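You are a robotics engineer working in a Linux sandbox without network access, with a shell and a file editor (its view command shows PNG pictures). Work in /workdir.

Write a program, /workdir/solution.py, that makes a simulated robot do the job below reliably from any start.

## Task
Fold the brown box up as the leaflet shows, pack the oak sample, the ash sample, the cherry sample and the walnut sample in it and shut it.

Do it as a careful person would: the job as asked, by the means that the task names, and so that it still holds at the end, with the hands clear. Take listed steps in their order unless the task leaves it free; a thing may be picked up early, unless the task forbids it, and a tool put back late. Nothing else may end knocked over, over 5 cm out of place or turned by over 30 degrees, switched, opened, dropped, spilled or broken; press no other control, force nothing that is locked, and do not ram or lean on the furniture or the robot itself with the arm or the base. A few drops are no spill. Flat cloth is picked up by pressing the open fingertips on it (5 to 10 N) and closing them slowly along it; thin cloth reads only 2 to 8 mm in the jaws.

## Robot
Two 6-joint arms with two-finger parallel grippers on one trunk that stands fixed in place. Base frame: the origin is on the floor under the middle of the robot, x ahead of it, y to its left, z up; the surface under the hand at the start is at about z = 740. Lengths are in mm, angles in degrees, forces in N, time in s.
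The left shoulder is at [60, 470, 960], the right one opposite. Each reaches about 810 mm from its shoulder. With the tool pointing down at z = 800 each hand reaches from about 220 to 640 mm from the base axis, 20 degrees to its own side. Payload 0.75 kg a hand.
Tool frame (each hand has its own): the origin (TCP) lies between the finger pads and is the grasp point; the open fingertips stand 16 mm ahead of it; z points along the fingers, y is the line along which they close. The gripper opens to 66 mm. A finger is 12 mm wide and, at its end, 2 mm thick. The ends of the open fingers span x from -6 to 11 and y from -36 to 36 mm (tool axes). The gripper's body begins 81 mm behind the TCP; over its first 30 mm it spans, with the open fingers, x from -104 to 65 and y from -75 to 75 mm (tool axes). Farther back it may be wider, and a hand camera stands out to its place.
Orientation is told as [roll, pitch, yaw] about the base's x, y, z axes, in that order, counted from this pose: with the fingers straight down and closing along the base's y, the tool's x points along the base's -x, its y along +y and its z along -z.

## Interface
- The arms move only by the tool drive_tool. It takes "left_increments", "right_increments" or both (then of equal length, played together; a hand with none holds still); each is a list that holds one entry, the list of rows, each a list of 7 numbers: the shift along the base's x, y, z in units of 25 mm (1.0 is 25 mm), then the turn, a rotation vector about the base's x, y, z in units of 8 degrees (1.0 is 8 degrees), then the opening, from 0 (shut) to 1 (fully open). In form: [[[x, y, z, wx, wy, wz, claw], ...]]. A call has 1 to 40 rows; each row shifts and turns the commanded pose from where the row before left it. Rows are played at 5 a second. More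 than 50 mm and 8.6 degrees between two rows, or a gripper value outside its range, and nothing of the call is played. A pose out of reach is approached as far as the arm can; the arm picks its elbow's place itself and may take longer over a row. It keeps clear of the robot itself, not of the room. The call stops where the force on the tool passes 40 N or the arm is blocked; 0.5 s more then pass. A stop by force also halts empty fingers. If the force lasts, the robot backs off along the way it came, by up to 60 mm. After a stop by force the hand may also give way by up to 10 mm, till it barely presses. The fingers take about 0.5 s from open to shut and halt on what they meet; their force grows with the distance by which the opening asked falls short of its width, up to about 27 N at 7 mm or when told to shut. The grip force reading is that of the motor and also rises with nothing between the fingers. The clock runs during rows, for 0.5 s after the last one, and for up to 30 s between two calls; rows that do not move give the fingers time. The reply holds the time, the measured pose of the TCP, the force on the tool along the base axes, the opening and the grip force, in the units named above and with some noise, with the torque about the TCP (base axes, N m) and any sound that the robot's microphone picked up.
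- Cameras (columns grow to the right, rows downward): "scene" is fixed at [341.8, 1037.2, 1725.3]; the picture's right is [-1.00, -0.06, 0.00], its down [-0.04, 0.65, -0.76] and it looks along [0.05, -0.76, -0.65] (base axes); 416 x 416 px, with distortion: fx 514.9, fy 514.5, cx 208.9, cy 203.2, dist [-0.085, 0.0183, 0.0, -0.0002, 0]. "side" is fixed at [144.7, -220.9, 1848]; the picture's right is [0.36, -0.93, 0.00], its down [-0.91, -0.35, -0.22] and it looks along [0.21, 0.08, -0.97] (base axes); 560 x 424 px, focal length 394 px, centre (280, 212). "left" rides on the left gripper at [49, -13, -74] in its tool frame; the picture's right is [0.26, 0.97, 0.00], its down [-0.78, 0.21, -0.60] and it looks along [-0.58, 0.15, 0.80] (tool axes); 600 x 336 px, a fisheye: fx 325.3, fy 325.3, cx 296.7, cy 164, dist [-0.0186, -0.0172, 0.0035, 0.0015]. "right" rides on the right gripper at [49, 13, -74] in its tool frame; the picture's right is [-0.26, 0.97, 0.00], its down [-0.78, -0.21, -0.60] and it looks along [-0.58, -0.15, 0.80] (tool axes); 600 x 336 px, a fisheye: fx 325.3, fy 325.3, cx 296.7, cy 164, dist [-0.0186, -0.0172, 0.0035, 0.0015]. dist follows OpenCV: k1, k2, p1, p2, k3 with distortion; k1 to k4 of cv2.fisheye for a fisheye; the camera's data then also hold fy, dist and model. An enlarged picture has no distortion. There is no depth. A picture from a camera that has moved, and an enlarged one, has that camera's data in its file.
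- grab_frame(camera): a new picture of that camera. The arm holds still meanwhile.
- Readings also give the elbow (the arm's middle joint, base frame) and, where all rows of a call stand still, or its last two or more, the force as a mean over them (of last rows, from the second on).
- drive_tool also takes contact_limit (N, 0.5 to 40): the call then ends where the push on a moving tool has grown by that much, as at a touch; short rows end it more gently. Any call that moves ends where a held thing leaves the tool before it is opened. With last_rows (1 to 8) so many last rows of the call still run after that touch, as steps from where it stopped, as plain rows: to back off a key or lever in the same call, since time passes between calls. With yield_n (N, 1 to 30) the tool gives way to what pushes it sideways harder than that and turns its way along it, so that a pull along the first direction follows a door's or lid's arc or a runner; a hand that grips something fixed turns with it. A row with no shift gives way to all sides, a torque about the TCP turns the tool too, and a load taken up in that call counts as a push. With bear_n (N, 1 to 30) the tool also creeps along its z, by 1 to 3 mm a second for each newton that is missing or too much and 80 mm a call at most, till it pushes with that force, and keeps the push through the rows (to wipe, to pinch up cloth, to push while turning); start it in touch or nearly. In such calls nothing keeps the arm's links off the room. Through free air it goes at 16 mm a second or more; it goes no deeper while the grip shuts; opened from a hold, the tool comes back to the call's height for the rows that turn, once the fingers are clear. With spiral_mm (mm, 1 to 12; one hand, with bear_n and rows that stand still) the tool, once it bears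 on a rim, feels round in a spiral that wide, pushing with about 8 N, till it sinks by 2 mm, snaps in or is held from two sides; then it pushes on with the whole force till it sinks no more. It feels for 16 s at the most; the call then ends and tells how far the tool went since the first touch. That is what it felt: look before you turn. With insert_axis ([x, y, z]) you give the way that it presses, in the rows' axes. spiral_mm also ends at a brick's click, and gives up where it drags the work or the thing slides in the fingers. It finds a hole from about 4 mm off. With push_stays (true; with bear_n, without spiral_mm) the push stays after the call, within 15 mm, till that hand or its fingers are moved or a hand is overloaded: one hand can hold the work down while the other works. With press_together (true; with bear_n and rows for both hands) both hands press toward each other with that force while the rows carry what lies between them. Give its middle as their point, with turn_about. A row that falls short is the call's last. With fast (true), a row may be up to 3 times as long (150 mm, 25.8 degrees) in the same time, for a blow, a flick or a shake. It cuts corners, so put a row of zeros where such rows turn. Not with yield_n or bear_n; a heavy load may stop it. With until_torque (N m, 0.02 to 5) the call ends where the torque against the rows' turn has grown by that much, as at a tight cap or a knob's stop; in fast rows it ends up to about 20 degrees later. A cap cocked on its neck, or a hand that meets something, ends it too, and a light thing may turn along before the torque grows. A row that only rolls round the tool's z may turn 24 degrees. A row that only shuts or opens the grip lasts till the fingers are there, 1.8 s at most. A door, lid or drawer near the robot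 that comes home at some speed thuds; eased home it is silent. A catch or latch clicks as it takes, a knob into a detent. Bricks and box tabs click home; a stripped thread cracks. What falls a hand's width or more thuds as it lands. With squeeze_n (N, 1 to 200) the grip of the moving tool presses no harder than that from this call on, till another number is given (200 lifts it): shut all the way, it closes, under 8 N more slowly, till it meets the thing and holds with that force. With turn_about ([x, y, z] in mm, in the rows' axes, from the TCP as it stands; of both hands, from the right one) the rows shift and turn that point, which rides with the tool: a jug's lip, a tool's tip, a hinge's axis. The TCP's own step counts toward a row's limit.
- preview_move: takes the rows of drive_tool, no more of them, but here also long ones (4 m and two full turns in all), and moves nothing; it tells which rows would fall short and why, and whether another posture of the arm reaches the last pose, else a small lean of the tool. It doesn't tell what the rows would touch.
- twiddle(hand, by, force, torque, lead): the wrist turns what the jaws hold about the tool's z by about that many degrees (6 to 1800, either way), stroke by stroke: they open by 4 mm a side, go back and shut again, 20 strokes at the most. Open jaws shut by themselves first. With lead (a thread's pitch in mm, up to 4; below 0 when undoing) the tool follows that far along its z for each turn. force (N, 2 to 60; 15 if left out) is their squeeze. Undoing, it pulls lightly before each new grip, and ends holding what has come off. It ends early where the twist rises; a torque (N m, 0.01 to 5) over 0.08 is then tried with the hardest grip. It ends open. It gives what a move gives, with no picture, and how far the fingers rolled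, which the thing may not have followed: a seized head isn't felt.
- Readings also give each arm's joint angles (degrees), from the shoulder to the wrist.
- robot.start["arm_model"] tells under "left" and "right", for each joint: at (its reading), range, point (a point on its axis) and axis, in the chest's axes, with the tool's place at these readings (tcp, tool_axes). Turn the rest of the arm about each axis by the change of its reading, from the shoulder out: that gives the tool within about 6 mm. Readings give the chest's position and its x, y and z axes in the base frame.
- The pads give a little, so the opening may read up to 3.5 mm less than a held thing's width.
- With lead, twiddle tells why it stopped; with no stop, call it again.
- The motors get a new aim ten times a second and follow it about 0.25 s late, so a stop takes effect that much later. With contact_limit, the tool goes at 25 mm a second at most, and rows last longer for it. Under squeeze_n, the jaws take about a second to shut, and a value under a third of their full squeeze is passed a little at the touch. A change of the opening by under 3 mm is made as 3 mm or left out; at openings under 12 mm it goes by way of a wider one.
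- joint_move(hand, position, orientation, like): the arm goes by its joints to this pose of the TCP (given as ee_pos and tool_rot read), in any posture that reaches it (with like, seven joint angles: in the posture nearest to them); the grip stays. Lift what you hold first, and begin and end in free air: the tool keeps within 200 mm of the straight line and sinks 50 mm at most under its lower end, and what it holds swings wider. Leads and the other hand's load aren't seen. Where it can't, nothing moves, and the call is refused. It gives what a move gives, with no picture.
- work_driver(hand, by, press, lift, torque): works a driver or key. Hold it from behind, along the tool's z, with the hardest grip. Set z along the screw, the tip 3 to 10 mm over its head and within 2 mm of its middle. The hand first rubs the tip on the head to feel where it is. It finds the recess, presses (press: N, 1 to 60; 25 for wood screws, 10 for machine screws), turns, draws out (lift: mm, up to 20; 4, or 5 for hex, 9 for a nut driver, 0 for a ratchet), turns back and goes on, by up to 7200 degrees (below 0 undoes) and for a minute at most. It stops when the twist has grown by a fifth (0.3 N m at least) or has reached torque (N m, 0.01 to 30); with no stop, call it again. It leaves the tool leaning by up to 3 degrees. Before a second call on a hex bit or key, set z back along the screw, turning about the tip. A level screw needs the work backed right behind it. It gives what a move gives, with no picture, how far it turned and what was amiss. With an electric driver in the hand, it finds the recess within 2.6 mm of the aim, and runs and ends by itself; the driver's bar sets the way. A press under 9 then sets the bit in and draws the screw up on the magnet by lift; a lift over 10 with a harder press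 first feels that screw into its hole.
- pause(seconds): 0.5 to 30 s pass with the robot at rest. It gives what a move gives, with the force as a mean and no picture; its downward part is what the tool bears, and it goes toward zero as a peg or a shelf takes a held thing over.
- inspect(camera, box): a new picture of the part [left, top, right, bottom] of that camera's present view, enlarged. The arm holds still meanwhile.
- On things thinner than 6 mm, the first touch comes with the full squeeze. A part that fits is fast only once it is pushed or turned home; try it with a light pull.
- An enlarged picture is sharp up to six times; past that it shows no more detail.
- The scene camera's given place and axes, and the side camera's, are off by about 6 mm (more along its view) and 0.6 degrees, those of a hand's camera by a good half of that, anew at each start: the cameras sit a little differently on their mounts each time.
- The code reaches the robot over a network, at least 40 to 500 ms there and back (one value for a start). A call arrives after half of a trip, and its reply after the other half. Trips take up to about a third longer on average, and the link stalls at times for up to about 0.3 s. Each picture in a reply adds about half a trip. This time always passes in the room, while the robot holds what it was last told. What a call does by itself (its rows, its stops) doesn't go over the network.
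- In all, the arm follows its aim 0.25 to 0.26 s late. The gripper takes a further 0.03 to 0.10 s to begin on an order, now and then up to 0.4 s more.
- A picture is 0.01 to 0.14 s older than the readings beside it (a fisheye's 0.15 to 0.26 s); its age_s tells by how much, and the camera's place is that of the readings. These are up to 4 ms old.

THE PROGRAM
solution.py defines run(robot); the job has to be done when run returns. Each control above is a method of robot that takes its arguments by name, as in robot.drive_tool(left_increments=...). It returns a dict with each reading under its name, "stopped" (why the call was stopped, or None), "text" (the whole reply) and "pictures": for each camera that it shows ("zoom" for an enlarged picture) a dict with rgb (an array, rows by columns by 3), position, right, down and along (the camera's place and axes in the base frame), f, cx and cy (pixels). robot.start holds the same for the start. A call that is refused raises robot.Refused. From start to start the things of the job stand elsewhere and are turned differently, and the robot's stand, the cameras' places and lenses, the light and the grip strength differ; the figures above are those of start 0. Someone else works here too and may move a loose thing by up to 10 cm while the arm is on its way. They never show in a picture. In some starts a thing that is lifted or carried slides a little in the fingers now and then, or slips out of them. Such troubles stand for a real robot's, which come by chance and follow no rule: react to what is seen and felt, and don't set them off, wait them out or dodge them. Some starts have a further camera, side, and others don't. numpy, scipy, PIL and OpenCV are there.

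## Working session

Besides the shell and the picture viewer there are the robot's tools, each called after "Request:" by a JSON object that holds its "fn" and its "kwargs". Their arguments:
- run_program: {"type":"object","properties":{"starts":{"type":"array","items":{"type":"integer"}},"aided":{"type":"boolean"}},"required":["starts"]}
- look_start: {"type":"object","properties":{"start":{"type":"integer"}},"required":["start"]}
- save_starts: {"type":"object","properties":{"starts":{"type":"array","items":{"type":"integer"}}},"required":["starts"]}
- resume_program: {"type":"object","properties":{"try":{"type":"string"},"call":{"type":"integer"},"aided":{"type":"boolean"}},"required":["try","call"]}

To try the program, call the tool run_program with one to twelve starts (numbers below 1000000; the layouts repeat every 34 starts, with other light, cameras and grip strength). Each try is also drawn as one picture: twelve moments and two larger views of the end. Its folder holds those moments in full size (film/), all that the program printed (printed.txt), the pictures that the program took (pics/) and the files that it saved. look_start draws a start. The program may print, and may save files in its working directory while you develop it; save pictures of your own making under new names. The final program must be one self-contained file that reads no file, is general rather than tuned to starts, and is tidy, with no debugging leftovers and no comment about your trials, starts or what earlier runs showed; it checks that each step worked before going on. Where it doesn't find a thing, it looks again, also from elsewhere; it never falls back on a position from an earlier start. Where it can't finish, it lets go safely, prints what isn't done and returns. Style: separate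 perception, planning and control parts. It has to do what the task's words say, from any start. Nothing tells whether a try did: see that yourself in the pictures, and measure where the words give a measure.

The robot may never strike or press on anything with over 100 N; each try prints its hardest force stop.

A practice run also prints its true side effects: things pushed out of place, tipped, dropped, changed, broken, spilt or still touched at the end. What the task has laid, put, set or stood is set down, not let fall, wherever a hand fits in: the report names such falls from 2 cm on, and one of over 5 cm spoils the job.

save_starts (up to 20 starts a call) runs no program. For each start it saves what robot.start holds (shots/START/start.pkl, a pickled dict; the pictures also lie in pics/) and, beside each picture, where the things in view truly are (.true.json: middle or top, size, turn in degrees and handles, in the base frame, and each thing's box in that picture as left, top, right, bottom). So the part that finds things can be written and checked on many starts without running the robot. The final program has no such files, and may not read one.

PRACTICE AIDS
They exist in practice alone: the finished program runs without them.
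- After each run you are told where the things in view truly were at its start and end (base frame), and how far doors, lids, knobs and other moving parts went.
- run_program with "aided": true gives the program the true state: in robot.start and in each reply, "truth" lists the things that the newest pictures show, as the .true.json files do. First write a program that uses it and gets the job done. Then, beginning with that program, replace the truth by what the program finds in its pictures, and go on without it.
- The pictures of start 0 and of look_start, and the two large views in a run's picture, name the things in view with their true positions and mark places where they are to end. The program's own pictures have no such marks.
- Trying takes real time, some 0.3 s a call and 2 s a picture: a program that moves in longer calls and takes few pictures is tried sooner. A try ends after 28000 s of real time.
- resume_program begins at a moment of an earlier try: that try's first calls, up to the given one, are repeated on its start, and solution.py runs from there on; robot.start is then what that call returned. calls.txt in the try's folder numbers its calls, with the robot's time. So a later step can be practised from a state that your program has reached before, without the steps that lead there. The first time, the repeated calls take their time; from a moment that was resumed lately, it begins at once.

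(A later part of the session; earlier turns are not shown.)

```bash
cd /workdir && cat src/50_control.py exp/lib2.py exp/x1.py exp/mk2.py sum.sh log.sh
```

```text
# ======================================================================================
# Control
# ======================================================================================

class Trouble(Exception):
    """A step did not come off."""


class Slipped(Trouble):
    """What a hand carried has left it."""


class Arm:
    """One arm. Turns true tool poses into orders that allow for its sag, friction and softness."""

    FRICTION = vec(0.25, 0.66, 0.36, 0.08, 0.0, 0.26)
    GIVE = np.degrees(1 / vec(46, 200, 190, 100, 90, 10.4))
    TRAIL = vec(0.25, 0.0, 0.0, 0.05, 0.45, 0.2)

    def __init__(self, hand, survey, reading):
        self.hand, self.survey = hand, survey
        self.note(reading)
        self.opening = min(OPENING, self.width)
        self.heading = np.zeros(6)
        self.goal = self.joints
        self.order = self.joints + self.sag(self.joints)
        self.aim = Aim(self.tool, self.opening)

    def note(self, reading):
        R = Rotation.from_euler("xyz", reading[self.hand + "_tool_rot"], degrees=True).as_matrix() @ TOOL_DOWN
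        listed = np.delete(np.array(reading[self.hand + "_joint angles"], float), 2)
        exact = arm_joints(self.hand, Pose(reading[self.hand + "_ee_pos"], R))
        self.joints = exact if exact is not None and np.abs(exact - listed).max() < 1 else listed
        self.width = reading[self.hand + "_gripper_width"]
        self.force = np.array(reading[self.hand + "_contact_force"], float)

    @property
    def tool(self):
        return arm_chain(self.hand, self.joints + self.survey.offsets(self.hand))[0]

    @property
    def astray(self):
        """How far the tool is from its aim."""
        return distance(self.tool, self.aim.tool)

    def sag(self, q):
        tool, _, points = arm_chain(self.hand, q)
        elbow, wrist, hand = (np.linalg.norm((p - points[0])[:2]) for p in (points[2], points[3], tool @ (-110 * Z)))
        return vec(0, -(0.9 * elbow + 0.9 * wrist + 1.9 * hand) / 1000, -0.2, 0, 0, 0)

    def bend(self, q, aim):
        """How far beyond the goal the joints have to be told to go, to push as wanted."""
        tool, axes, points = arm_chain(self.hand, q)
        return self.GIVE * (np.cross(axes, (tool @ aim.at - points) / 1000) @ aim.push)

    def solve(self, tool):
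        q = arm_joints(self.hand, tool)
        if q is None:
            raise Trouble(f"the {self.hand} hand cannot reach {np.round(tool.p)}")
        return q - self.survey.offsets(self.hand)

    def rows(self, aims):
        """Rows for drive_tool that pass through these aims, one row each."""
        rows = []
        for aim in aims:
            goal = self.solve(aim.tool)
            step = goal - self.goal
            self.heading = np.clip(self.heading + step / 0.15, -1, 1)
            order = goal + self.sag(goal) + self.FRICTION * self.heading + self.bend(goal, aim)
            rows.append(self.row(order + self.TRAIL * step * (aim is not aims[-1]), aim.opening))
            self.goal, self.aim = goal, aim
        return rows

    def row(self, order, opening):
        before, after = arm_chain(self.hand, self.order)[0], arm_chain(self.hand, order)[0]
        shift, spin = after.p - before.p, turn_between(before.R, after.R)
        share = min(1.0, 49.5 / max(np.linalg.norm(shift), 1e-9), 8.5 / max(np.linalg.norm(spin), 1e-9))
        if share < 1:
            order = arm_joints(self.hand, nudged(before, share * np.r_[shift, spin]))
        self.order, self.opening = order, opening
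        return [float(v) for v in (*(share * shift / 25), *(share * spin / 8), np.clip(opening / OPENING, 0, 1))]

    def anchor(self):
        """At rest, the joints show where the standing order truly lies, given that the push is as planned."""
        self.order = self.joints + self.sag(self.joints) + self.FRICTION * self.heading + self.bend(self.joints, self.aim)
        self.goal = self.joints

    def halted(self):
        """After a stop, the arm is told to stay where it stands, and pushes no more."""
        self.heading, self.aim = np.zeros(6), Aim(self.tool, self.opening)
        self.anchor()


class Rig:
    """Both arms and the cameras."""

    def __init__(self, robot):
        self.robot, self.survey = robot, Survey()
        self.arms = {hand: Arm(hand, self.survey, robot.start) for hand in SHOULDER}
        self.reply = robot.start

    def play(self, ways, rest=1, carrying=False, **options):
        """Plays a list of aims for each arm that is to move, together."""
        count = max(len(aims) for aims in ways.values()) + rest
        ways = {arm: aims + [aims[-1].copy() for _ in range(count - len(aims))] for arm, aims in ways.items()}
        done = 0
        while done < count:
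            standing = {arm: arm.aim for arm in self.arms.values() if arm not in ways}
            self.drive({arm: arm.rows(aims[done:done + 40]) for arm, aims in ways.items()}, **options)
            stop = self.reply["stopped"]
            if not stop and "out of reach" not in self.reply["text"]:
                done += 40
                continue
            for arm in self.arms.values() if stop else ways:
                arm.halted()
            pressing_on = {arm: arm.rows([aim, aim.copy()]) for arm, aim in standing.items() if stop and aim.push.any()}
            if pressing_on:
                self.drive(pressing_on)
            if not stop or "left the tool" not in stop:
                raise Trouble(stop or "a pose was out of reach")
            if carrying:
                raise Slipped("a sample slipped from the fingers")
            row = re.search(r"row (\d+)", stop)
            done += max(1, int(row.group(1)) - 1) if row else 40

    def drive(self, rows, **options):
        self.reply = self.robot.drive_tool(**{arm.hand + "_increments": [r] for arm, r in rows.items()}, **options)
        for arm in self.arms.values():
            arm.note(self.reply)

    def move(self, arm, *aims, speed=1.0, **options):
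        self.play({arm: straight(arm.aim, aims, speed)}, **options)

    def settle(self, arm, **options):
        """Takes out what is left of the error, in free air."""
        for _ in range(3):
            if arm.astray < 1.5:
                return
            arm.anchor()
            self.play({arm: [arm.aim]}, **options)

    def travel(self, goals, least=95.0, **options):
        """Takes hands through free air to these aims, over the box and at least so high over the table."""
        ways = {}
        for arm, aim in goals.items():
            height = clearance(self.survey.box, self.survey.angles, arm.tool.p, aim.tool.p, least)
            ways[arm] = detour(arm.hand, arm.aim, aim, height)
        self.play(ways, rest=2, **options)
        for arm in goals:
            arm.anchor()

    def lift(self, arm, by):
        """Stops pushing and goes straight up."""
        free = arm.aim.copy(push=(0, 0, 0))
        self.move(arm, free, free.copy(shift=by * Z), speed=1.5, rest=0)

    def grip(self, arm, opening, rest=2, **options):
        self.play({arm: [arm.aim.copy(opening=opening)]}, rest=rest, **options)

    def look(self, camera):
        picture = self.robot.grab_frame(camera=camera)["pictures"][camera]
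        return View(picture, camera, self.arms[camera].joints if camera in self.arms else None)

import builtins, signal, pickle, base64, traceback, sys, zlib, time
np.set_printoptions(precision=1, suppress=True, linewidth=200)
def _dog(*a): raise SystemExit('watchdog')
signal.signal(signal.SIGALRM,_dog); signal.alarm(3000)
def print(*a):
    with open('out.txt','a') as f: builtins.print(*a,file=f)
def _tag():
    f=sys._getframe(2); names=[]
    while f:
        n=f.f_code.co_name
        if n not in ('move','travel','play','_logged','<listcomp>','<dictcomp>','run','<module>','shift','look_at') and 'self' in f.f_locals and type(f.f_locals['self']).__name__ in ('Rig','Folder','Packer','Scout'): names.append(n)
        f=f.f_back
    return '<'.join(names[:2])
def angles(r,mirror=False):
    T=r.get('truth',[])
    return ' '.join(f"{''.join(w[0] for w in t['name'].split()[2:])}={t['now']:.0f}" for t in T if 'now' in t and abs(t['now'])>1)
def boxerr(rig,r):
    for t in r.get('truth',[]):
        if t['name']=='brown box':
            B=rig.survey.box; d=B.R.T@(np.array(t['centre'])-B.p); return f"B({d[0]:.0f},{d[1]:.0f},{wrap(t['yaw']-B.yaw):.0f}{'/t%s'%t['tilt'] if t.get('tilt') else ''})"
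    return ''
def samples(r): return ' '.join(f"{t['name'][:3]}{[int(x) for x in t['centre']]}{t['yaw']:.0f}/{t.get('tilt')}" for t in r.get('truth',[]) if t['name'].endswith('sample') and 'goal' not in t['name'])
def _i(v): return '['+' '.join(f'{x:.0f}' for x in v)+']'
def st(rig,tag,*arms):
    B=rig.survey.box.inverse(); s=f"{rig.reply['clock']:.0f} {tag}"
    for a in arms: s+=f" {a.hand[0].upper()}{_i(B@(a.tool@a.aim.at))} e{_i(B.R@(a.tool@a.aim.at-a.aim.tool@a.aim.at))} F{_i(B.R@a.force)} w{a.width:.0f}"
    print(s,angles(rig.reply),boxerr(rig,rig.reply),' '.join(l[:80] for l in rig.reply.get('text','').split('\n') if 'heard' in l.lower() or 'short' in l.lower()),samples(rig.reply) if any(k in tag for k in ('stow','take','slide','set_down','park')) else '')
_play,_drive,_look,_absorb=Rig.play,Rig.drive,Rig.look,Survey.absorb
def _logged(self,ways,*a,**k):
    try: _play(self,ways,*a,**k)
    finally: st(self,_tag(),*ways)
def _drove(self,rows,**k):
    _drive(self,rows,**k)
    with open('log.pkl','ab') as f: pickle.dump(({h:dict(order=a.order,goal=a.goal,heading=a.heading,joints=a.joints,push=a.aim.push,at=a.aim.at,moved=a in rows) for h,a in self.arms.items()},{a:v for a,v in self.reply.items() if a!='pictures'},self.survey.state),f)
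    if self.reply['stopped'] or 'out of reach' in self.reply['text']: print('STOP',self.reply['stopped'],[l[:200] for l in self.reply['text'].split('\n') if 'reach' in l])
def _looked(self,camera):
    r=self.robot.grab_frame(camera=camera); v=View(r['pictures'][camera],camera,self.arms[camera].joints if camera in self.arms else None)
    with open('looks.pkl','ab') as f: pickle.dump(dict(tag=_tag(),name=camera,joints=v.joints,clock=self.reply['clock'],state=self.survey.state.copy(),spread=self.survey.spread.copy(),angles=dict(self.survey.angles),truth=r.get('truth'),position=v.pose.p),f)
    global _last; _last=(self,r)
    return v
_last=None
def _absorbed(self,view,*a,**k):
    self.quality=(0,0,0,0); before=self.state[36:].copy(); ok=_absorb(self,view,*a,**k)
    print('  see',view.name,ok,np.array(self.quality),self.state[36:],self.state[36:]-before,boxerr(*_last) if _last else ''); return ok
_anchor=Arm.anchor
def _anchored(self):
    before=self.order.copy(); _anchor(self)
    with open('anchors.pkl','ab') as f: pickle.dump(dict(hand=self.hand,before=before,after=self.order,heading=self.heading,joints=self.joints,push=self.aim.push,force=self.force,tag=_tag(),by=sys._getframe(1).f_code.co_name),f)
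Arm.anchor=_anchored
Rig.play,Rig.drive,Rig.look,Survey.absorb=_logged,_drove,_looked,_absorbed
def dump(rig,scout,packer,index):
    c=scout.chart
    s=dict(index=index,survey=rig.survey.__dict__,samples={n:(p.p,p.R) for n,p in scout.samples.items()},scout={k:v for k,v in scout.__dict__.items() if k not in ('rig','survey','samples','chart')},bare=c and c.bare,
        packer={k:v for k,v in packer.__dict__.items() if k not in ('rig','survey','scout')},
        arms={h:dict(order=a.order,goal=a.goal,heading=a.heading,opening=a.opening,aim=(a.aim.tool.p,a.aim.tool.R,a.aim.opening,a.aim.push,a.aim.at)) for h,a in rig.arms.items()})
    rig.reply=rig.robot.pause(seconds=0.5)
    builtins.print('CMD',index,rig.reply['clock'],base64.b64encode(zlib.compress(pickle.dumps(s))).decode(),file=open('state.txt','a'))
def run(robot):
    t0=time.time(); first=0
    if STATE: robot.start=dict(robot.pause(seconds=0.5),pictures={})
    rig=Rig(robot)
    if STATE:
        s=pickle.loads(zlib.decompress(base64.b64decode(STATE))); rig.survey.__dict__.update(s['survey']); first=s['index']
    steps=plan(rig); scout,packer=steps[0][1].__self__,steps[1][1].__self__
    if STATE:
        for h,a in rig.arms.items():
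            d=s['arms'][h]; p,R,*rest=d.pop('aim'); a.__dict__.update(d); a.aim=Aim(Pose(p,R),*rest)
        scout.__dict__.update(s['scout']); packer.__dict__.update(s['packer']); scout.samples={n:Pose(*v) for n,v in s['samples'].items()}
        scout.chart=Chart([],rig.survey); scout.chart.bare=s['bare']
    for index,(what,step) in enumerate(steps):
        if not first<=index<=LAST: continue
        if index>first: dump(rig,scout,packer,index)
        print(f'== {index} {what} real {time.time()-t0:.0f}',samples(rig.reply))
        try: step()
        except Exception as e:
            print('FAILED',index,what,repr(e),'' if isinstance(e,Trouble) else traceback.format_exc()); break
        if index==0: print('offsets',rig.survey.state[:6],rig.survey.state[12:18],{n:_i(p.p[:2]) for n,p in scout.samples.items()})
    r=robot.grab_frame(camera='scene')
    print(f"END real {time.time()-t0:.0f} clock {rig.reply['clock']:.0f}",angles(r),samples(r))

def curling_aim(R, raised, top, inner, place, force=0.0, gap=0.0):
    """The tip of the finger on the box's side bears on the inner wall, so far from its crease, pushing toward the front wall's crease."""
    tip = on_roll(raised, top, inner, place) - gap * rising(raised + top + inner + 90)
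    return fingertip(tip, R, 50, Y, force * unit(vec(0, -FLOOR_Y, CARD / 2) + 8 * rising(raised + 90) - tip))

def straddling_aim(R, raised, lean=42, depth=10.0, gap=0.0, push=2.5):
    tip = on_wall(raised, WALL + 1) - depth * rising(max(raised, 96.5 - lean)) - gap * Y
    return fingertip(tip, leaning(R, -Y, lean), OPENING, -Y, push * rising(raised + 90))

def folding_aim(R, top, inner, press=0.0, gap=0.0, place=39.0):
    """One fingertip on the upright front wall, the other on the inner wall"""
    tip = on_roll(90, top, inner, place) - gap * rising(180 + top + inner)
    other = on_wall(90, min(38.0, tip[2] - 3.5))
    span = tip - other
    return fingertip(other, leaning(R, -Y, math.degrees(math.atan2(span[2], span[1]))), np.linalg.norm(span), -Y, -press * Z)

def _roll(self):
        rig, arm, R = self.rig, self.fore, upright(-X)
        self.nip(arm, Fold("inner wall", vec(0, -148.5, 0), -Y, 48.1, 170, R, 12), 30)
        self.move(arm, *[fingertip(vec(0, y, z), leaning(R, -Y, 35), OPENING, -Y, push)
                         for y, z, push in ((-204, 6, 0 * Z), (-204, 0, -3 * Z), (-191, 0, 3 * (Y - Z)))], speed=0.6)
        self.move(arm, *[scooping_aim(R, *way) for way in ((5, 9, 8, 1), (20, 12, 10, 1.5), (36, 13, 10, 1.5))], speed=0.6)
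        self.move(arm, *[scooping_aim(R, *way) for way in ((22, 8, 6), (12, 4, 4), (10, 4, 4, 0, 22))])
        rig.lift(arm, 45)
        behind = rolling_aim(R, 14, 5, 5, 20, gap=12)
        self.move(arm, behind.copy(shift=45 * Z), behind, squeeze_n=200)
        rig.settle(arm)
        for stretch in ROLL[:2]:
            self.move(arm, *[rolling_aim(R, *way) for way in stretch], speed=0.5)
        self.move(arm, curling_aim(R, 38, 46, 23, 30, 4), curling_aim(R, 36, 40, 22, 16, 2), speed=0.5)
        for way in ((40,52,24,15,10),(42,66,26,15,14),(32,84,27,15,15),(22,102,28,15,16)):
            self.move(arm, curling_aim(R,*way), speed=0.4, rest=2)
        self.move(arm, curling_aim(R,*way), rest=20)
        self.move(arm, curling_aim(R,24,70,18,15,4), curling_aim(R,24,56,14,15,0,10), speed=0.6)
        rig.lift(arm,75)
        rig.look(arm.hand)
def _lock(self):
        rig, arm, R = self.rig, self.fore, upright(-X)
        first=straddling_aim(R,22,gap=14,push=0)
        self.move(arm, first.copy(shift=vec(0,-30,75)), first.copy(shift=vec(0,-15,15)), first)
        rig.settle(arm)
        for angles in ((22,32,42),(52,62),(70,),(78,),(84,),(90,)):
            self.move(arm,*[straddling_aim(R,a) for a in angles],speed=0.5)
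        for way in ((56,14,0,9,43),(60,15,1),(75,20,5),(72,36,7),(70,50,7),(70,65,6),(72,80,4),(74,95,3)):
            self.move(arm,folding_aim(R,*way),speed=0.5)
        self.move(arm,pinching_aim(16,10,8), pinching_aim(16, 0, 8), speed=0.35, rest=3)
        self.move(arm, pinching_aim(15, 0, 8, 15), pinching_aim(14, 0, -7, 19), speed=0.5, rest=4)
        self.move(arm, pinching_aim(14, 0, -7), pinching_aim(14, 18, -7), speed=0.7)
        rig.grip(arm, 35)
        rig.lift(arm, 60)
Folder.roll_front=_roll; Folder.lock_front=_lock
"""mk2.py [last] [RUN START INDEX]: dev build; with RUN: to be resumed before step INDEX"""
import sys,glob,os
state=None; last=int(sys.argv[1]) if len(sys.argv)>1 else 99
if len(sys.argv)>2:
    d=glob.glob(f'/workdir/runs/{int(sys.argv[2]):03d}_start{sys.argv[3]}')[0]
    L=[l for l in open(d+'/state.txt') if l.split()[1]==sys.argv[4]][-1].split()
    t=float(L[2]); state=L[3]
    calls=[l.split() for l in open(d+'/calls.txt')]
    c=min((c for c in calls if c[0].isdigit()),key=lambda c:abs(float(c[1])-t+0.1))
    print('resume',d.split('/')[-1],c,t)
open('/workdir/solution.py','w').write(''.join(open(f).read() for f in sorted(glob.glob('/workdir/src/*.py')))+f'STATE={state!r}\nLAST={last}\n'+open('/workdir/exp/lib2.py').read()+(open(os.environ['EXTRA']).read() if 'EXTRA' in os.environ else ''))
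# sum.sh RUN: step summary of all starts of a run
date +%H:%M; for d in /workdir/runs/$(printf %03d $1)_*; do echo "$(basename $d): $(grep -c . $d/out.txt) lines; last step: $(grep '^==' $d/out.txt | tail -1 | cut -c1-50)"; grep "FAILED\|^END\|^STOP" $d/out.txt | cut -c1-250; done
# log.sh RUN START FROM TO [exclude]
awk -v a=$3 -v b=$4 '/^== /{s=$2} s>=a&&s<=b' /workdir/runs/$(printf %03d $1)_start$2/out.txt | grep -v "${5:-^xxx}" | sed 's/\b[lr]s=\(89\|90\)//g; s/\b[lr]fe=\(89\|90\)//g; s/\b[lr]be=-\?[0-3]\b//g; s/  */ /g; s/\[ /[/g' | cut -c1-${W:-170}
```

```bash
cd /workdir && cat src/60_job.py
```

```text
# ======================================================================================
# The job
# ======================================================================================

class Scout:
    """Moves the cameras about and keeps track of the box and the samples."""

    def __init__(self, rig):
        self.rig, self.survey = rig, rig.survey
        self.cameras = [name for name in ("scene", "side") if name in rig.robot.start["pictures"]]
        self.samples, self.chart, self.fixed = {}, None, None

    def arm_at(self, point):
        return self.rig.arms["left" if point[1] > 0 else "right"]

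    def look_at(self, points, distance=280, **turns):
        """Each hand takes a picture of the point on its side."""
        goals = {}
        for point in points:
            arm = self.arm_at(point)
            goals[arm] = viewing(point, facing(arm.hand, point, **turns), distance)
        self.rig.travel(goals)
        return [self.rig.look(arm.hand) for arm in goals]

    def overview(self):
        """Pictures of both ends of the table, and from the fixed cameras."""
        views = []
        for x, y, lean in ((540, 330, 0), (400, 480, -15)):
            views += self.look_at([vec(x, y, TABLE_Z), vec(x, -y, TABLE_Z)], 330, lean=lean)
        return views + [self.rig.look(name) for name in self.cameras]

    def ends(self):
        """Points near the two ends of the blank, one for each hand to look at."""
        ends = sorted(self.survey.box @ [(0, 220, 0), (0, -110, 0)], key=lambda point: -point[1])
        return [np.clip(ends[0], (340, 150, 0), (400, 300, 1e3)), np.clip(ends[1], (340, -300, 0), (400, -150, 1e3))]

    def explore(self):
        """Finds the blank and the samples, and learns from the blank how far the arms' readings are off."""
        start = self.rig.robot.start["pictures"]
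        views = [View(start[name], name) for name in self.cameras]
        views += [View(start[hand], hand, arm.joints) for hand, arm in self.rig.arms.items()]
        self.survey.unsettle(25, 5, find_blank(views)[0])
        fitted = [self.survey.absorb(view) for view in views]
        for distance, lean, tilt, spin in ((300, -15, 0, 0), (260, 0, -20, -75), (260, 0, 20, 75), (280, -25, -25, 0)):
            for view in self.look_at(self.ends(), distance, lean=lean, tilt=tilt, spin=spin):
                fitted.append(self.survey.absorb(view))
                views.append(view)
        views += self.overview()
        self.chart = Chart(views, self.survey)
        blocks = self.chart.blocks()
        if len(blocks) < 4:
            raise Trouble("not all samples are to be seen")
        self.samples = self.chart.named(blocks[:4])
        movable = self.chart.covered(work_zone(self.survey.box, self.survey.box)[:-1] + self.outlines())
        bare = cv2.morphologyEx(np.uint8(self.chart.bare), cv2.MORPH_CLOSE, np.ones((5, 5))) > 0
        self.fixed = ~bare & (self.chart.room(movable) > 20)

    def outlines(self, but=None):
        return [pose @ SAMPLE_CORNERS for name, pose in self.samples.items() if name != but]

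    def see_box(self, arm, mm=3.0, degrees=1.0):
        """Measures the box's place anew, from where the hand is."""
        self.survey.unsettle(mm, degrees)
        return self.survey.absorb(self.rig.look(arm.hand))

    def see_blank(self):
        self.survey.unsettle(10, 3)
        return [self.survey.absorb(view) for view in self.look_at(self.ends(), lean=-10)]

    def search(self):
        """Looks all over the table for the samples that are not packed yet."""
        blocks = Chart(self.overview(), self.survey).blocks(0.55)
        gaps = [[np.linalg.norm(block.p - pose.p) for block in blocks] for pose in self.samples.values()]
        names = list(self.samples)
        for i, j in zip(*linear_sum_assignment(np.square(gaps))):
            self.samples[names[i]] = blocks[j]

    def see_sample(self, name):
        """Hovers over a sample and measures its pose. Gives the arm that did."""
        for _ in range(4):
            guess = self.samples[name]
            arm = self.arm_at(guess.p)
            aim = gripping_aim(arm.hand, guess) or (sliding_aims(arm.hand, [guess.p + SAMPLE[2] * Z], 0, 0) or [None])[0]
            if aim is None:
                raise Trouble(f"the {name} sample lies out of reach")
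            self.rig.travel({arm: viewing(guess.p + 10 * Z, aim.tool.R, 230)})
            view = self.rig.look(arm.hand)
            others = [pose for other, pose in self.samples.items() if other != name]
            blocks = [block for block in Chart([view], self.survey).blocks(0.5)
                      if all(np.linalg.norm(block.p - other.p) > 35 for other in others)]
            block = min(blocks, key=lambda block: np.linalg.norm(block.p - guess.p), default=None)
            pose = block and np.linalg.norm(block.p - guess.p) < 160 and fit_sample(view, self.survey.camera(view), block)
            if not pose:
                self.search()
                continue
            self.samples[name] = pose
            if np.linalg.norm(pose.p - guess.p) < 25 and abs(wrap(2 * (pose.yaw - guess.yaw))) < 50:
                return arm
        raise Trouble(f"the {name} sample is not to be seen")


class Packer:
    """Handles the samples."""

    def __init__(self, rig, scout):
        self.rig, self.scout, self.survey = rig, scout, rig.survey
        self.slots = [vec(x, y, CARD) for x in (31, -31) for y in (46, -32)]

    def slide(self, arm, name):
        """Slides a sample to where the hand can take it."""
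        rig, scout, box = self.rig, self.scout, self.survey.box
        blocked = scout.fixed | scout.chart.covered(scout.outlines(name) + work_zone(box, box)[:-1])
        aims = slide_into_reach(scout.chart, arm.hand, scout.samples[name], blocked)
        rig.travel({arm: aims[0].copy(push=(0, 0, 0), shift=15 * Z)}, 60)
        rig.move(arm, aims[0].copy(push=aims[0].push * Z))
        rig.play({arm: aims}, rest=2)
        rig.lift(arm, 40)
        scout.samples[name] = scout.samples[name].shifted(aims[-1].tool.p - aims[0].tool.p)

    def reach_for(self, name):
        """Hovers over a sample, having slid it into reach if need be. Gives the arm and its grip."""
        for _ in range(4):
            arm = self.scout.see_sample(name)
            aim = gripping_aim(arm.hand, self.scout.samples[name])
            if aim:
                return arm, aim
            self.slide(arm, name)
        raise Trouble(f"the {name} sample does not come into reach")

    def take(self, name):
        """Grips a sample and lifts it off the table. Gives the arm."""
        rig = self.rig
        for _ in range(4):
            arm, aim = self.reach_for(name)
            rig.travel({arm: aim.copy(shift=80 * Z)}, 80)
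            rig.move(arm, aim.copy(shift=24 * Z), speed=1.5)
            rig.settle(arm)
            rig.move(arm, aim)
            if arm.astray < 8:
                rig.grip(arm, 0, squeeze_n=200)
                if abs(arm.width + 1.5 - SAMPLE[1]) < 4:
                    rig.move(arm, arm.aim.copy(shift=30 * Z), carrying=True, rest=0)
                    return arm
                rig.grip(arm, OPENING)
            rig.lift(arm, 40)
        raise Trouble(f"the {name} sample cannot be gripped")

    def set_down(self, arm, aim):
        rig = self.rig
        rig.settle(arm, carrying=True)
        rig.move(arm, aim.copy(opening=0, shift=4 * Z), aim.copy(opening=0, push=-5 * Z), speed=0.7, carrying=True)
        rig.grip(arm, 56)
        rig.lift(arm, 55)

    def shift(self, name, carry):
        """Takes a sample and has it carried somewhere; finds and takes it again if it slips."""
        for _ in range(4):
            try:
                return carry(self.take(name), name)
            except Slipped:
                arm = self.scout.arm_at(self.scout.samples[name].p)
                self.scout.samples[name] = on_table(*arm.tool.p[:2], Pose(R=arm.tool.R).yaw)
                self.rig.grip(arm, OPENING)
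        raise Trouble(f"the {name} sample keeps slipping")

    def make_room(self):
        """Brings all samples within reach and out of the blank's way."""
        scout, chart, box = self.scout, self.scout.chart, self.survey.box
        zone = chart.covered(work_zone(box, working_place(box)))

        def park(arm, name):
            place = parking_place(chart, arm.hand, scout.samples[name], scout.fixed | zone | chart.covered(scout.outlines(name)))
            aim = gripping_aim(arm.hand, place, 0)
            self.rig.travel({arm: aim.copy(shift=30 * Z)}, 38, carrying=True)
            self.set_down(arm, aim)
            scout.samples[name] = place

        for name in scout.samples:
            if not gripping_aim(scout.arm_at(scout.samples[name].p).hand, scout.samples[name]):
                self.reach_for(name)
            if chart.room(zone)[chart.covered([scout.samples[name] @ SAMPLE_CORNERS])].min() < 28:
                self.shift(name, park)

    def stow(self, arm, name):
        """Carries the held sample into the box and sets it down on the free place nearest to that arm's end."""
        rig, box = self.rig, self.survey.box
        end = np.sign((box.inverse() @ SHOULDER[arm.hand])[1])
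        slot = max(self.slots, key=lambda slot: end * slot[1])
        aim = fingertip(slot + 8 * Z, leaning(upright(end * Y), end * Y, GRIP_LEAN), 0).placed(box)
        height = clearance(box, self.survey.angles, arm.tool.p, box @ slot, 85)
        entry = [aim.copy(shift=box.R @ vec(0, 170, height - 11))] if end > 0 else []
        entry.append(aim.copy(shift=70 * Z))
        rig.travel({arm: entry[0]}, 80, carrying=True)
        rig.move(arm, *entry[1:], aim.copy(shift=28 * Z), carrying=True)
        self.set_down(arm, aim)
        self.slots = [other for other in self.slots if other is not slot]
        del self.scout.samples[name]
        rig.move(arm, *[aim.copy(opening=OPENING) for aim in reversed(entry)], speed=1.5)
        rig.look(arm.hand)
        rig.travel({arm: standing_by(arm.hand)})

    def pack(self, name):
        self.shift(name, self.stow)


class Folder:
    """Folds the box. The fore hand works at its front, the aft hand at its lid; one holds while the other folds."""

    def __init__(self, rig, scout):
        self.rig, self.scout, self.survey = rig, scout, rig.survey
        self.angles = self.survey.angles

    @property
    def aft(self):
        return self.scout.arm_at(self.survey.box.R[:, 1])

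    @property
    def fore(self):
        return self.scout.arm_at(-self.survey.box.R[:, 1])

    def move(self, arm, *aims, **options):
        """Like the rig's, with the aims in the box's frame."""
        self.rig.move(arm, *[aim.placed(self.survey.box) for aim in aims], **options)

    def travel(self, arm, aim):
        self.rig.travel({arm: aim.placed(self.survey.box)})

    def withdraw(self, arm, *by):
        free = arm.aim.copy(push=(0, 0, 0))
        self.rig.move(arm, free, free.copy(shift=self.survey.box.R @ by), speed=1.5, rest=0)

    def hold(self, arm, spot, toward, lean, press):
        """Presses the box down on the table."""
        self.travel(arm, pressing(spot, toward, lean, 22))
        self.move(arm, pressing(spot, toward, lean, 3))
        self.rig.settle(arm)
        self.move(arm, pressing(spot, toward, lean, 0, press))

    def hold_roll(self):
        self.hold(self.fore, vec(0, -88, WALL), -Y, 45, 15)

    def lay_out(self):
        """Drags the blank to the working place with a fingertip of each hand."""
        rig = self.rig
        for _ in range(5):
            self.scout.see_blank()
            box = self.survey.box
            place = working_place(box)
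            if np.linalg.norm(box.p - place.p) < 12 and abs(wrap(box.yaw - place.yaw)) < 3:
                return
            frames = [between(box, place, t) for t in (0, *eased(3 + distance(box, place) / 9))]
            ways = {self.fore: dragging_aims(self.fore.hand, frames, (-80, -50)),
                    self.aft: dragging_aims(self.aft.hand, frames, (270, 230, 200))}
            rig.travel({arm: aims[0].copy(push=(0, 0, 0), shift=12 * Z) for arm, aims in ways.items()})
            rig.play({arm: straight(arm.aim, [aims[0].copy(push=aims[0].push * Z)]) for arm, aims in ways.items()})
            rig.play(ways, rest=2)
            self.survey.unsettle(10, 3, place)
            rig.play({arm: straight(arm.aim, [arm.aim.copy(push=(0, 0, 0), shift=up * Z) for up in (0, 15)]) for arm in ways})
        raise Trouble("the blank does not come to its place")

    def nip(self, arm, fold, top):
        """Gets a flat panel off the table: pinches it between its crease and its edge and rolls the hand."""
        rig, level = self.rig, -3.5
        self.travel(arm, fold.nip(level, fold.span, lift=40, out=7))
        for _ in range(4):
            self.scout.see_box(arm)
            self.move(arm, fold.nip(level, fold.span, lift=4, out=7))
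            rig.settle(arm)
            self.move(arm, fold.nip(level, fold.span, out=7, press=6),
                      fold.nip(level, fold.span, out=-1, press=6, inward=6), speed=0.6)
            self.move(arm, fold.nip(level, fold.span, press=22, inward=5), rest=0)
            self.move(arm, fold.nip(level, fold.span, press=22, inward=5).copy(opening=fold.width - 10), rest=0, squeeze_n=10)
            for rolls, speed in (((level, 3), 0.2), (np.linspace(3, top, 6), 0.8)):
                width = max(arm.width + 2, fold.width)
                self.move(arm, *[fold.nip(roll, width, press=22, inward=5).copy(opening=fold.width - 10) for roll in rolls],
                          speed=speed, rest=2)
            held = arm.width > fold.width - 4
            self.move(arm, fold.nip(top, OPENING, press=6), fold.nip(top / 2, OPENING, press=6),
                      fold.nip(0, OPENING, press=3), fold.nip(0, OPENING, lift=2), rest=0)
            if held:
                return
            self.move(arm, fold.nip(0, OPENING, lift=40, out=7))
        raise Trouble(f"the {fold.name} does not come off the table")

    def sweep(self, arm, fold, top, dwell):
        """Gets a fingertip under a nipped panel and folds it well over, so that it keeps part of the angle."""
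        self.move(arm, fold.foot(6), fold.foot(6, 5), fold.foot(-2, 5, 6), speed=0.6)
        self.move(arm, *[fold.behind(angle) for angle in np.linspace(12, top - 18, 16)])
        arm.anchor()
        self.move(arm, *[fold.behind(angle) for angle in np.linspace(top - 18, top, 7)], rest=5 * dwell, speed=0.5)
        back = 0.6 * top - 12
        self.move(arm, *[fold.behind(angle, effort=max(0, angle - back - 15) / (top - back))
                         for angle in np.linspace(top, back, 8)], speed=1.3)
        self.rig.lift(arm, 55)

    def fold_up(self, arm, fold, nip, top, dwell, stays):
        self.nip(arm, fold, nip)
        self.sweep(arm, fold, top, dwell)
        self.angles[fold.name] = stays
        self.rig.look(arm.hand)

    def fold_ear(self, arm, side, end, top):
        self.travel(arm, ear_aim(side, end, -38).copy(shift=55 * Z))
        self.scout.see_box(arm)
        self.move(arm, *[ear_aim(side, end, angle) for angle in np.linspace(-38, top, 13)], speed=0.8, rest=20)
        self.move(arm, *[ear_aim(side, end, angle, 0) for angle in np.linspace(top, 50, 6)],
                  ear_aim(side, end, 50, 0).copy(shift=50 * Z), speed=1.2)
        self.angles[("back ear" if end > 0 else "front ear") + TAG[side]] = 85 if end > 0 else 78
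        self.rig.look(arm.hand)

    def raise_sides(self):
        self.hold(self.aft, vec(0, 72, 0), Y, 42, 20)
        for side in (1, -1):
            self.fold_up(self.fore, side_fold(side, -55), 27, 146, 6, 86)
            self.angles.update({end + TAG[side]: -12 for end in ("front ear", "back ear")})

    def fold_front_ears(self):
        arm = self.fore
        for side, top in ((1, 143), (-1, 136)):
            self.fold_ear(arm, side, -1, top)
        for fold in (side_fold(-1, -20), side_fold(1, -20)):
            self.travel(arm, fold.behind(66, effort=0).copy(shift=30 * Z))
            self.move(arm, fold.behind(66, effort=0), fold.behind(80, effort=0), fold.behind(93, effort=0.5), speed=0.7, rest=3)
            self.move(arm, fold.behind(70, effort=0), fold.behind(70, effort=0).copy(shift=35 * Z))

    def roll_front(self):
        """Raises the front wall and rolls the inner wall over the ears."""
        rig, arm, R = self.rig, self.fore, upright(-X)
        self.nip(arm, Fold("inner wall", vec(0, -148.5, 0), -Y, 48.1, 170, R, 12), 30)
        self.move(arm, *[fingertip(vec(0, y, z), leaning(R, -Y, 35), OPENING, -Y, push)
                         for y, z, push in ((-204, 6, 0 * Z), (-204, 0, -3 * Z), (-191, 0, 3 * (Y - Z)))], speed=0.6)
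        self.move(arm, *[scooping_aim(R, *way) for way in ((5, 9, 8, 1), (20, 12, 10, 1.5), (36, 13, 10, 1.5))], speed=0.6)
        self.move(arm, *[scooping_aim(R, *way) for way in ((22, 8, 6), (12, 4, 4), (10, 4, 4, 0, 22))])
        rig.lift(arm, 45)
        behind = rolling_aim(R, 14, 5, 5, 20, gap=12)
        self.move(arm, behind.copy(shift=45 * Z), behind, squeeze_n=200)
        rig.settle(arm)
        for stretch in ROLL:
            self.move(arm, *[rolling_aim(R, *way) for way in stretch], speed=0.5)
            if arm.astray > 32:
                raise Trouble("the front wall jams")

    def lock_front(self):
        """Pinches the foot of the rolled wall and presses its tabs into the slots."""
        rig, arm = self.rig, self.fore
        self.move(arm, pinching_aim(16, 24, 0, 3), speed=0.5)
        for _ in range(2):
            self.move(arm, pinching_aim(16, 20, 8), pinching_aim(16, 10, 8), pinching_aim(16, 0, 8), speed=0.35, rest=3)
            self.move(arm, pinching_aim(15, 0, 8, 15), pinching_aim(14, 0, -7, 19), speed=0.5, rest=4)
            self.move(arm, pinching_aim(14, 0, -7), pinching_aim(14, 18, -7), speed=0.7)
        rig.grip(arm, 35)
        rig.lift(arm, 60)
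        self.angles.update({name: 89.5 for name in ("side+", "side-", "front", "top", "inner", "front ear+", "front ear-")})
        above = fingertip(vec(0, -86.5, 62), upright(-Y), OPENING)
        self.travel(arm, above)
        rig.settle(arm)
        for press in (8, 16, 24):
            self.move(arm, above.copy(shift=-9 * Z, push=-press * Z), rest=2)
        rig.lift(arm, 60)
        rig.look(arm.hand)

    def crease_lid(self):
        """Folds the lid's wings and flap, while the lid still lies on the table."""
        wings = [Fold("wing" + TAG[side], vec(side * 82, 245, 0), side * X, 42.2, 161, upright(-Y)) for side in (1, -1)]
        self.rig.lift(self.aft, 60)
        self.travel(self.aft, wings[0].nip(0, 60, lift=80))
        self.hold(self.fore, vec(0, 150, 0), -Y, 45, 20)
        for wing in wings:
            self.fold_up(self.aft, wing, 24, 165, 5, 96)
        self.fold_up(self.aft, Fold("flap", vec(0, 314.6, 0), Y, 41.6, 155, upright(-X)), 24, 95, 0, 45)
        self.rig.lift(self.fore, 70)

    def fold_back_ears(self):
        self.hold_roll()
        for side in (1, -1):
            self.fold_ear(self.aft, side, 1, 143)
        self.rig.lift(self.aft, 20)

    def swing(self, start, top, flip):
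        """Gets two fingertips behind the raised lid and swings it up with the back wall."""
        self.travel(self.aft, swinging_aim(start, flip).copy(shift=45 * opening_out(start + 8)))
        self.move(self.aft, *[swinging_aim(angle, flip) for angle in np.linspace(start, 62, 8)], speed=1.2)
        self.move(self.aft, *[swinging_aim(angle, flip) for angle in np.linspace(62, top, 10)])

    def raise_back(self):
        """Lifts the lid by its flap, then folds the back wall up against the ears."""
        rig, arm = self.rig, self.aft
        self.travel(arm, lifting_aim(0, 40, 70))
        rig.lift(self.fore, 40)
        self.hold(self.fore, vec(0, -45, 0), -Y, 10, 14)
        self.scout.see_box(arm)
        self.move(arm, lifting_aim(0, 40))
        rig.settle(arm)
        rig.grip(arm, 0, squeeze_n=200)
        self.move(arm, *[lifting_aim(angle, 0) for angle in np.linspace(0, 54, 8)], rest=15)
        self.move(arm, *[lifting_aim(angle, 0) for angle in np.linspace(54, 22, 5)], speed=1.3, rest=0)
        self.move(arm, lifting_aim(22, 50), lifting_aim(22, 50, 45))
        self.angles["back"] = 18
        rig.look(arm.hand)
        self.swing(6.5, 100, 1)
        rig.robot.pause(seconds=5)
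        self.move(arm, *[swinging_aim(angle).copy(push=(0, 0, 0)) for angle in np.linspace(100, 25, 12)],
                  swinging_aim(25).copy(push=(0, 0, 0), shift=45 * opening_out(33)), speed=1.4)
        self.angles["back"] = 35
        self.withdraw(arm, 0, 70, 40)
        rig.lift(self.fore, 80)
        self.travel(self.fore, viewing(vec(0, 0, 0), upright(-Y), 260))
        self.scout.see_box(self.fore)
        rig.travel({arm: standing_by(arm.hand) for arm in (self.fore, self.aft)})

    def shut(self):
        """Swings the lid down, tucks its flap in behind the front wall and presses it home."""
        rig, aft, fore = self.rig, self.aft, self.fore
        self.travel(fore, viewing(vec(0, 0, 0), upright(-Y), 260))
        self.scout.see_box(fore)
        self.hold_roll()
        self.swing(22, 134, -1)
        self.withdraw(fore, 0, -80, 60)
        self.move(aft, *[swinging_aim(angle, -1) for angle in np.linspace(134, 155, 5)], speed=0.7)
        if aft.astray > 9:
            raise Trouble("the lid's wings do not go in")
        self.angles.update(back=88, lid=67)
        self.travel(fore, tucking_aim(25, 40, gap=25).copy(shift=vec(0, -70, 20)))
        self.move(fore, tucking_aim(25, 40, gap=25), tucking_aim(25, 40, gap=8))
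        rig.settle(fore)
        self.move(fore, tucking_aim(25, 40), tucking_aim(22, 46), speed=0.7)
        if fore.astray > 12:
            raise Trouble("the fingers miss the flap")
        self.withdraw(aft, 0, 60, 10)
        self.move(aft, backstop_aim(112, 75), backstop_aim(108, 8), backstop_aim(95, 6), speed=1.3)
        rig.settle(aft)
        self.move(aft, backstop_aim(95, 0, 3), backstop_aim(95, 0, 14), speed=0.7)
        box = self.survey.box
        self.survey.unsettle(0, 0, box.shifted(box.R @ Y * ((box.inverse() @ (aft.tool @ aft.aim.at))[1] - 94.5)))
        self.move(fore, tucking_aim(21, 60), tucking_aim(19.5, 75), tucking_aim(19, 90), speed=0.6)
        fore.anchor()
        self.move(fore, tucking_aim(18, 103), speed=0.6)
        self.move(fore, tucking_aim(13, 101, 26), speed=0.5)
        self.move(fore, tucking_aim(8, 95, 17), speed=0.5)
        self.move(fore, tucking_aim(6, 45, 12), tucking_aim(0, 0, 9).copy(push=-4 * Z), speed=0.6, rest=25)
        self.move(fore, tucking_aim(0, 0, 9, gap=5), tucking_aim(0, 0, 9, gap=70))
        self.move(aft, backstop_aim(95, 0), backstop_aim(110, 10), backstop_aim(130, 120), speed=1.5)
        self.angles.update({"back": 89, "lid": 91, "flap": 88, "wing+": 92, "wing-": 92})
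        self.travel(fore, viewing(vec(0, 0, 0), upright(-Y), 260))
        self.scout.see_box(fore)


def plan(rig):
    """The steps, each with what is left undone without it."""
    scout = Scout(rig)
    folder, packer = Folder(rig, scout), Packer(rig, scout)
    return [("finding the box and the samples", scout.explore),
            ("making room", packer.make_room),
            ("laying the blank out", folder.lay_out),
            ("raising the sides", folder.raise_sides),
            ("folding the front ears", folder.fold_front_ears),
            ("rolling the front wall", folder.roll_front),
            ("locking its tabs", folder.lock_front),
            ("folding the lid's wings and flap", folder.crease_lid),
            ("folding the back ears", folder.fold_back_ears),
            ("raising the back wall", folder.raise_back),
            *[(f"packing the {name} sample", partial(packer.pack, name)) for name in ("oak", "ash", "cherry", "walnut")],
            ("shutting the box", folder.shut)]


def run(robot):
    rig = Rig(robot)
    steps = plan(rig)
    for index, (_, step) in enumerate(steps):
        try:
            step()
        except (Trouble, robot.Refused) as trouble:
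            print(f"Stopped: {trouble}. Not done: " + ", ".join(what for what, _ in steps[index:]) + ".")
            break
```

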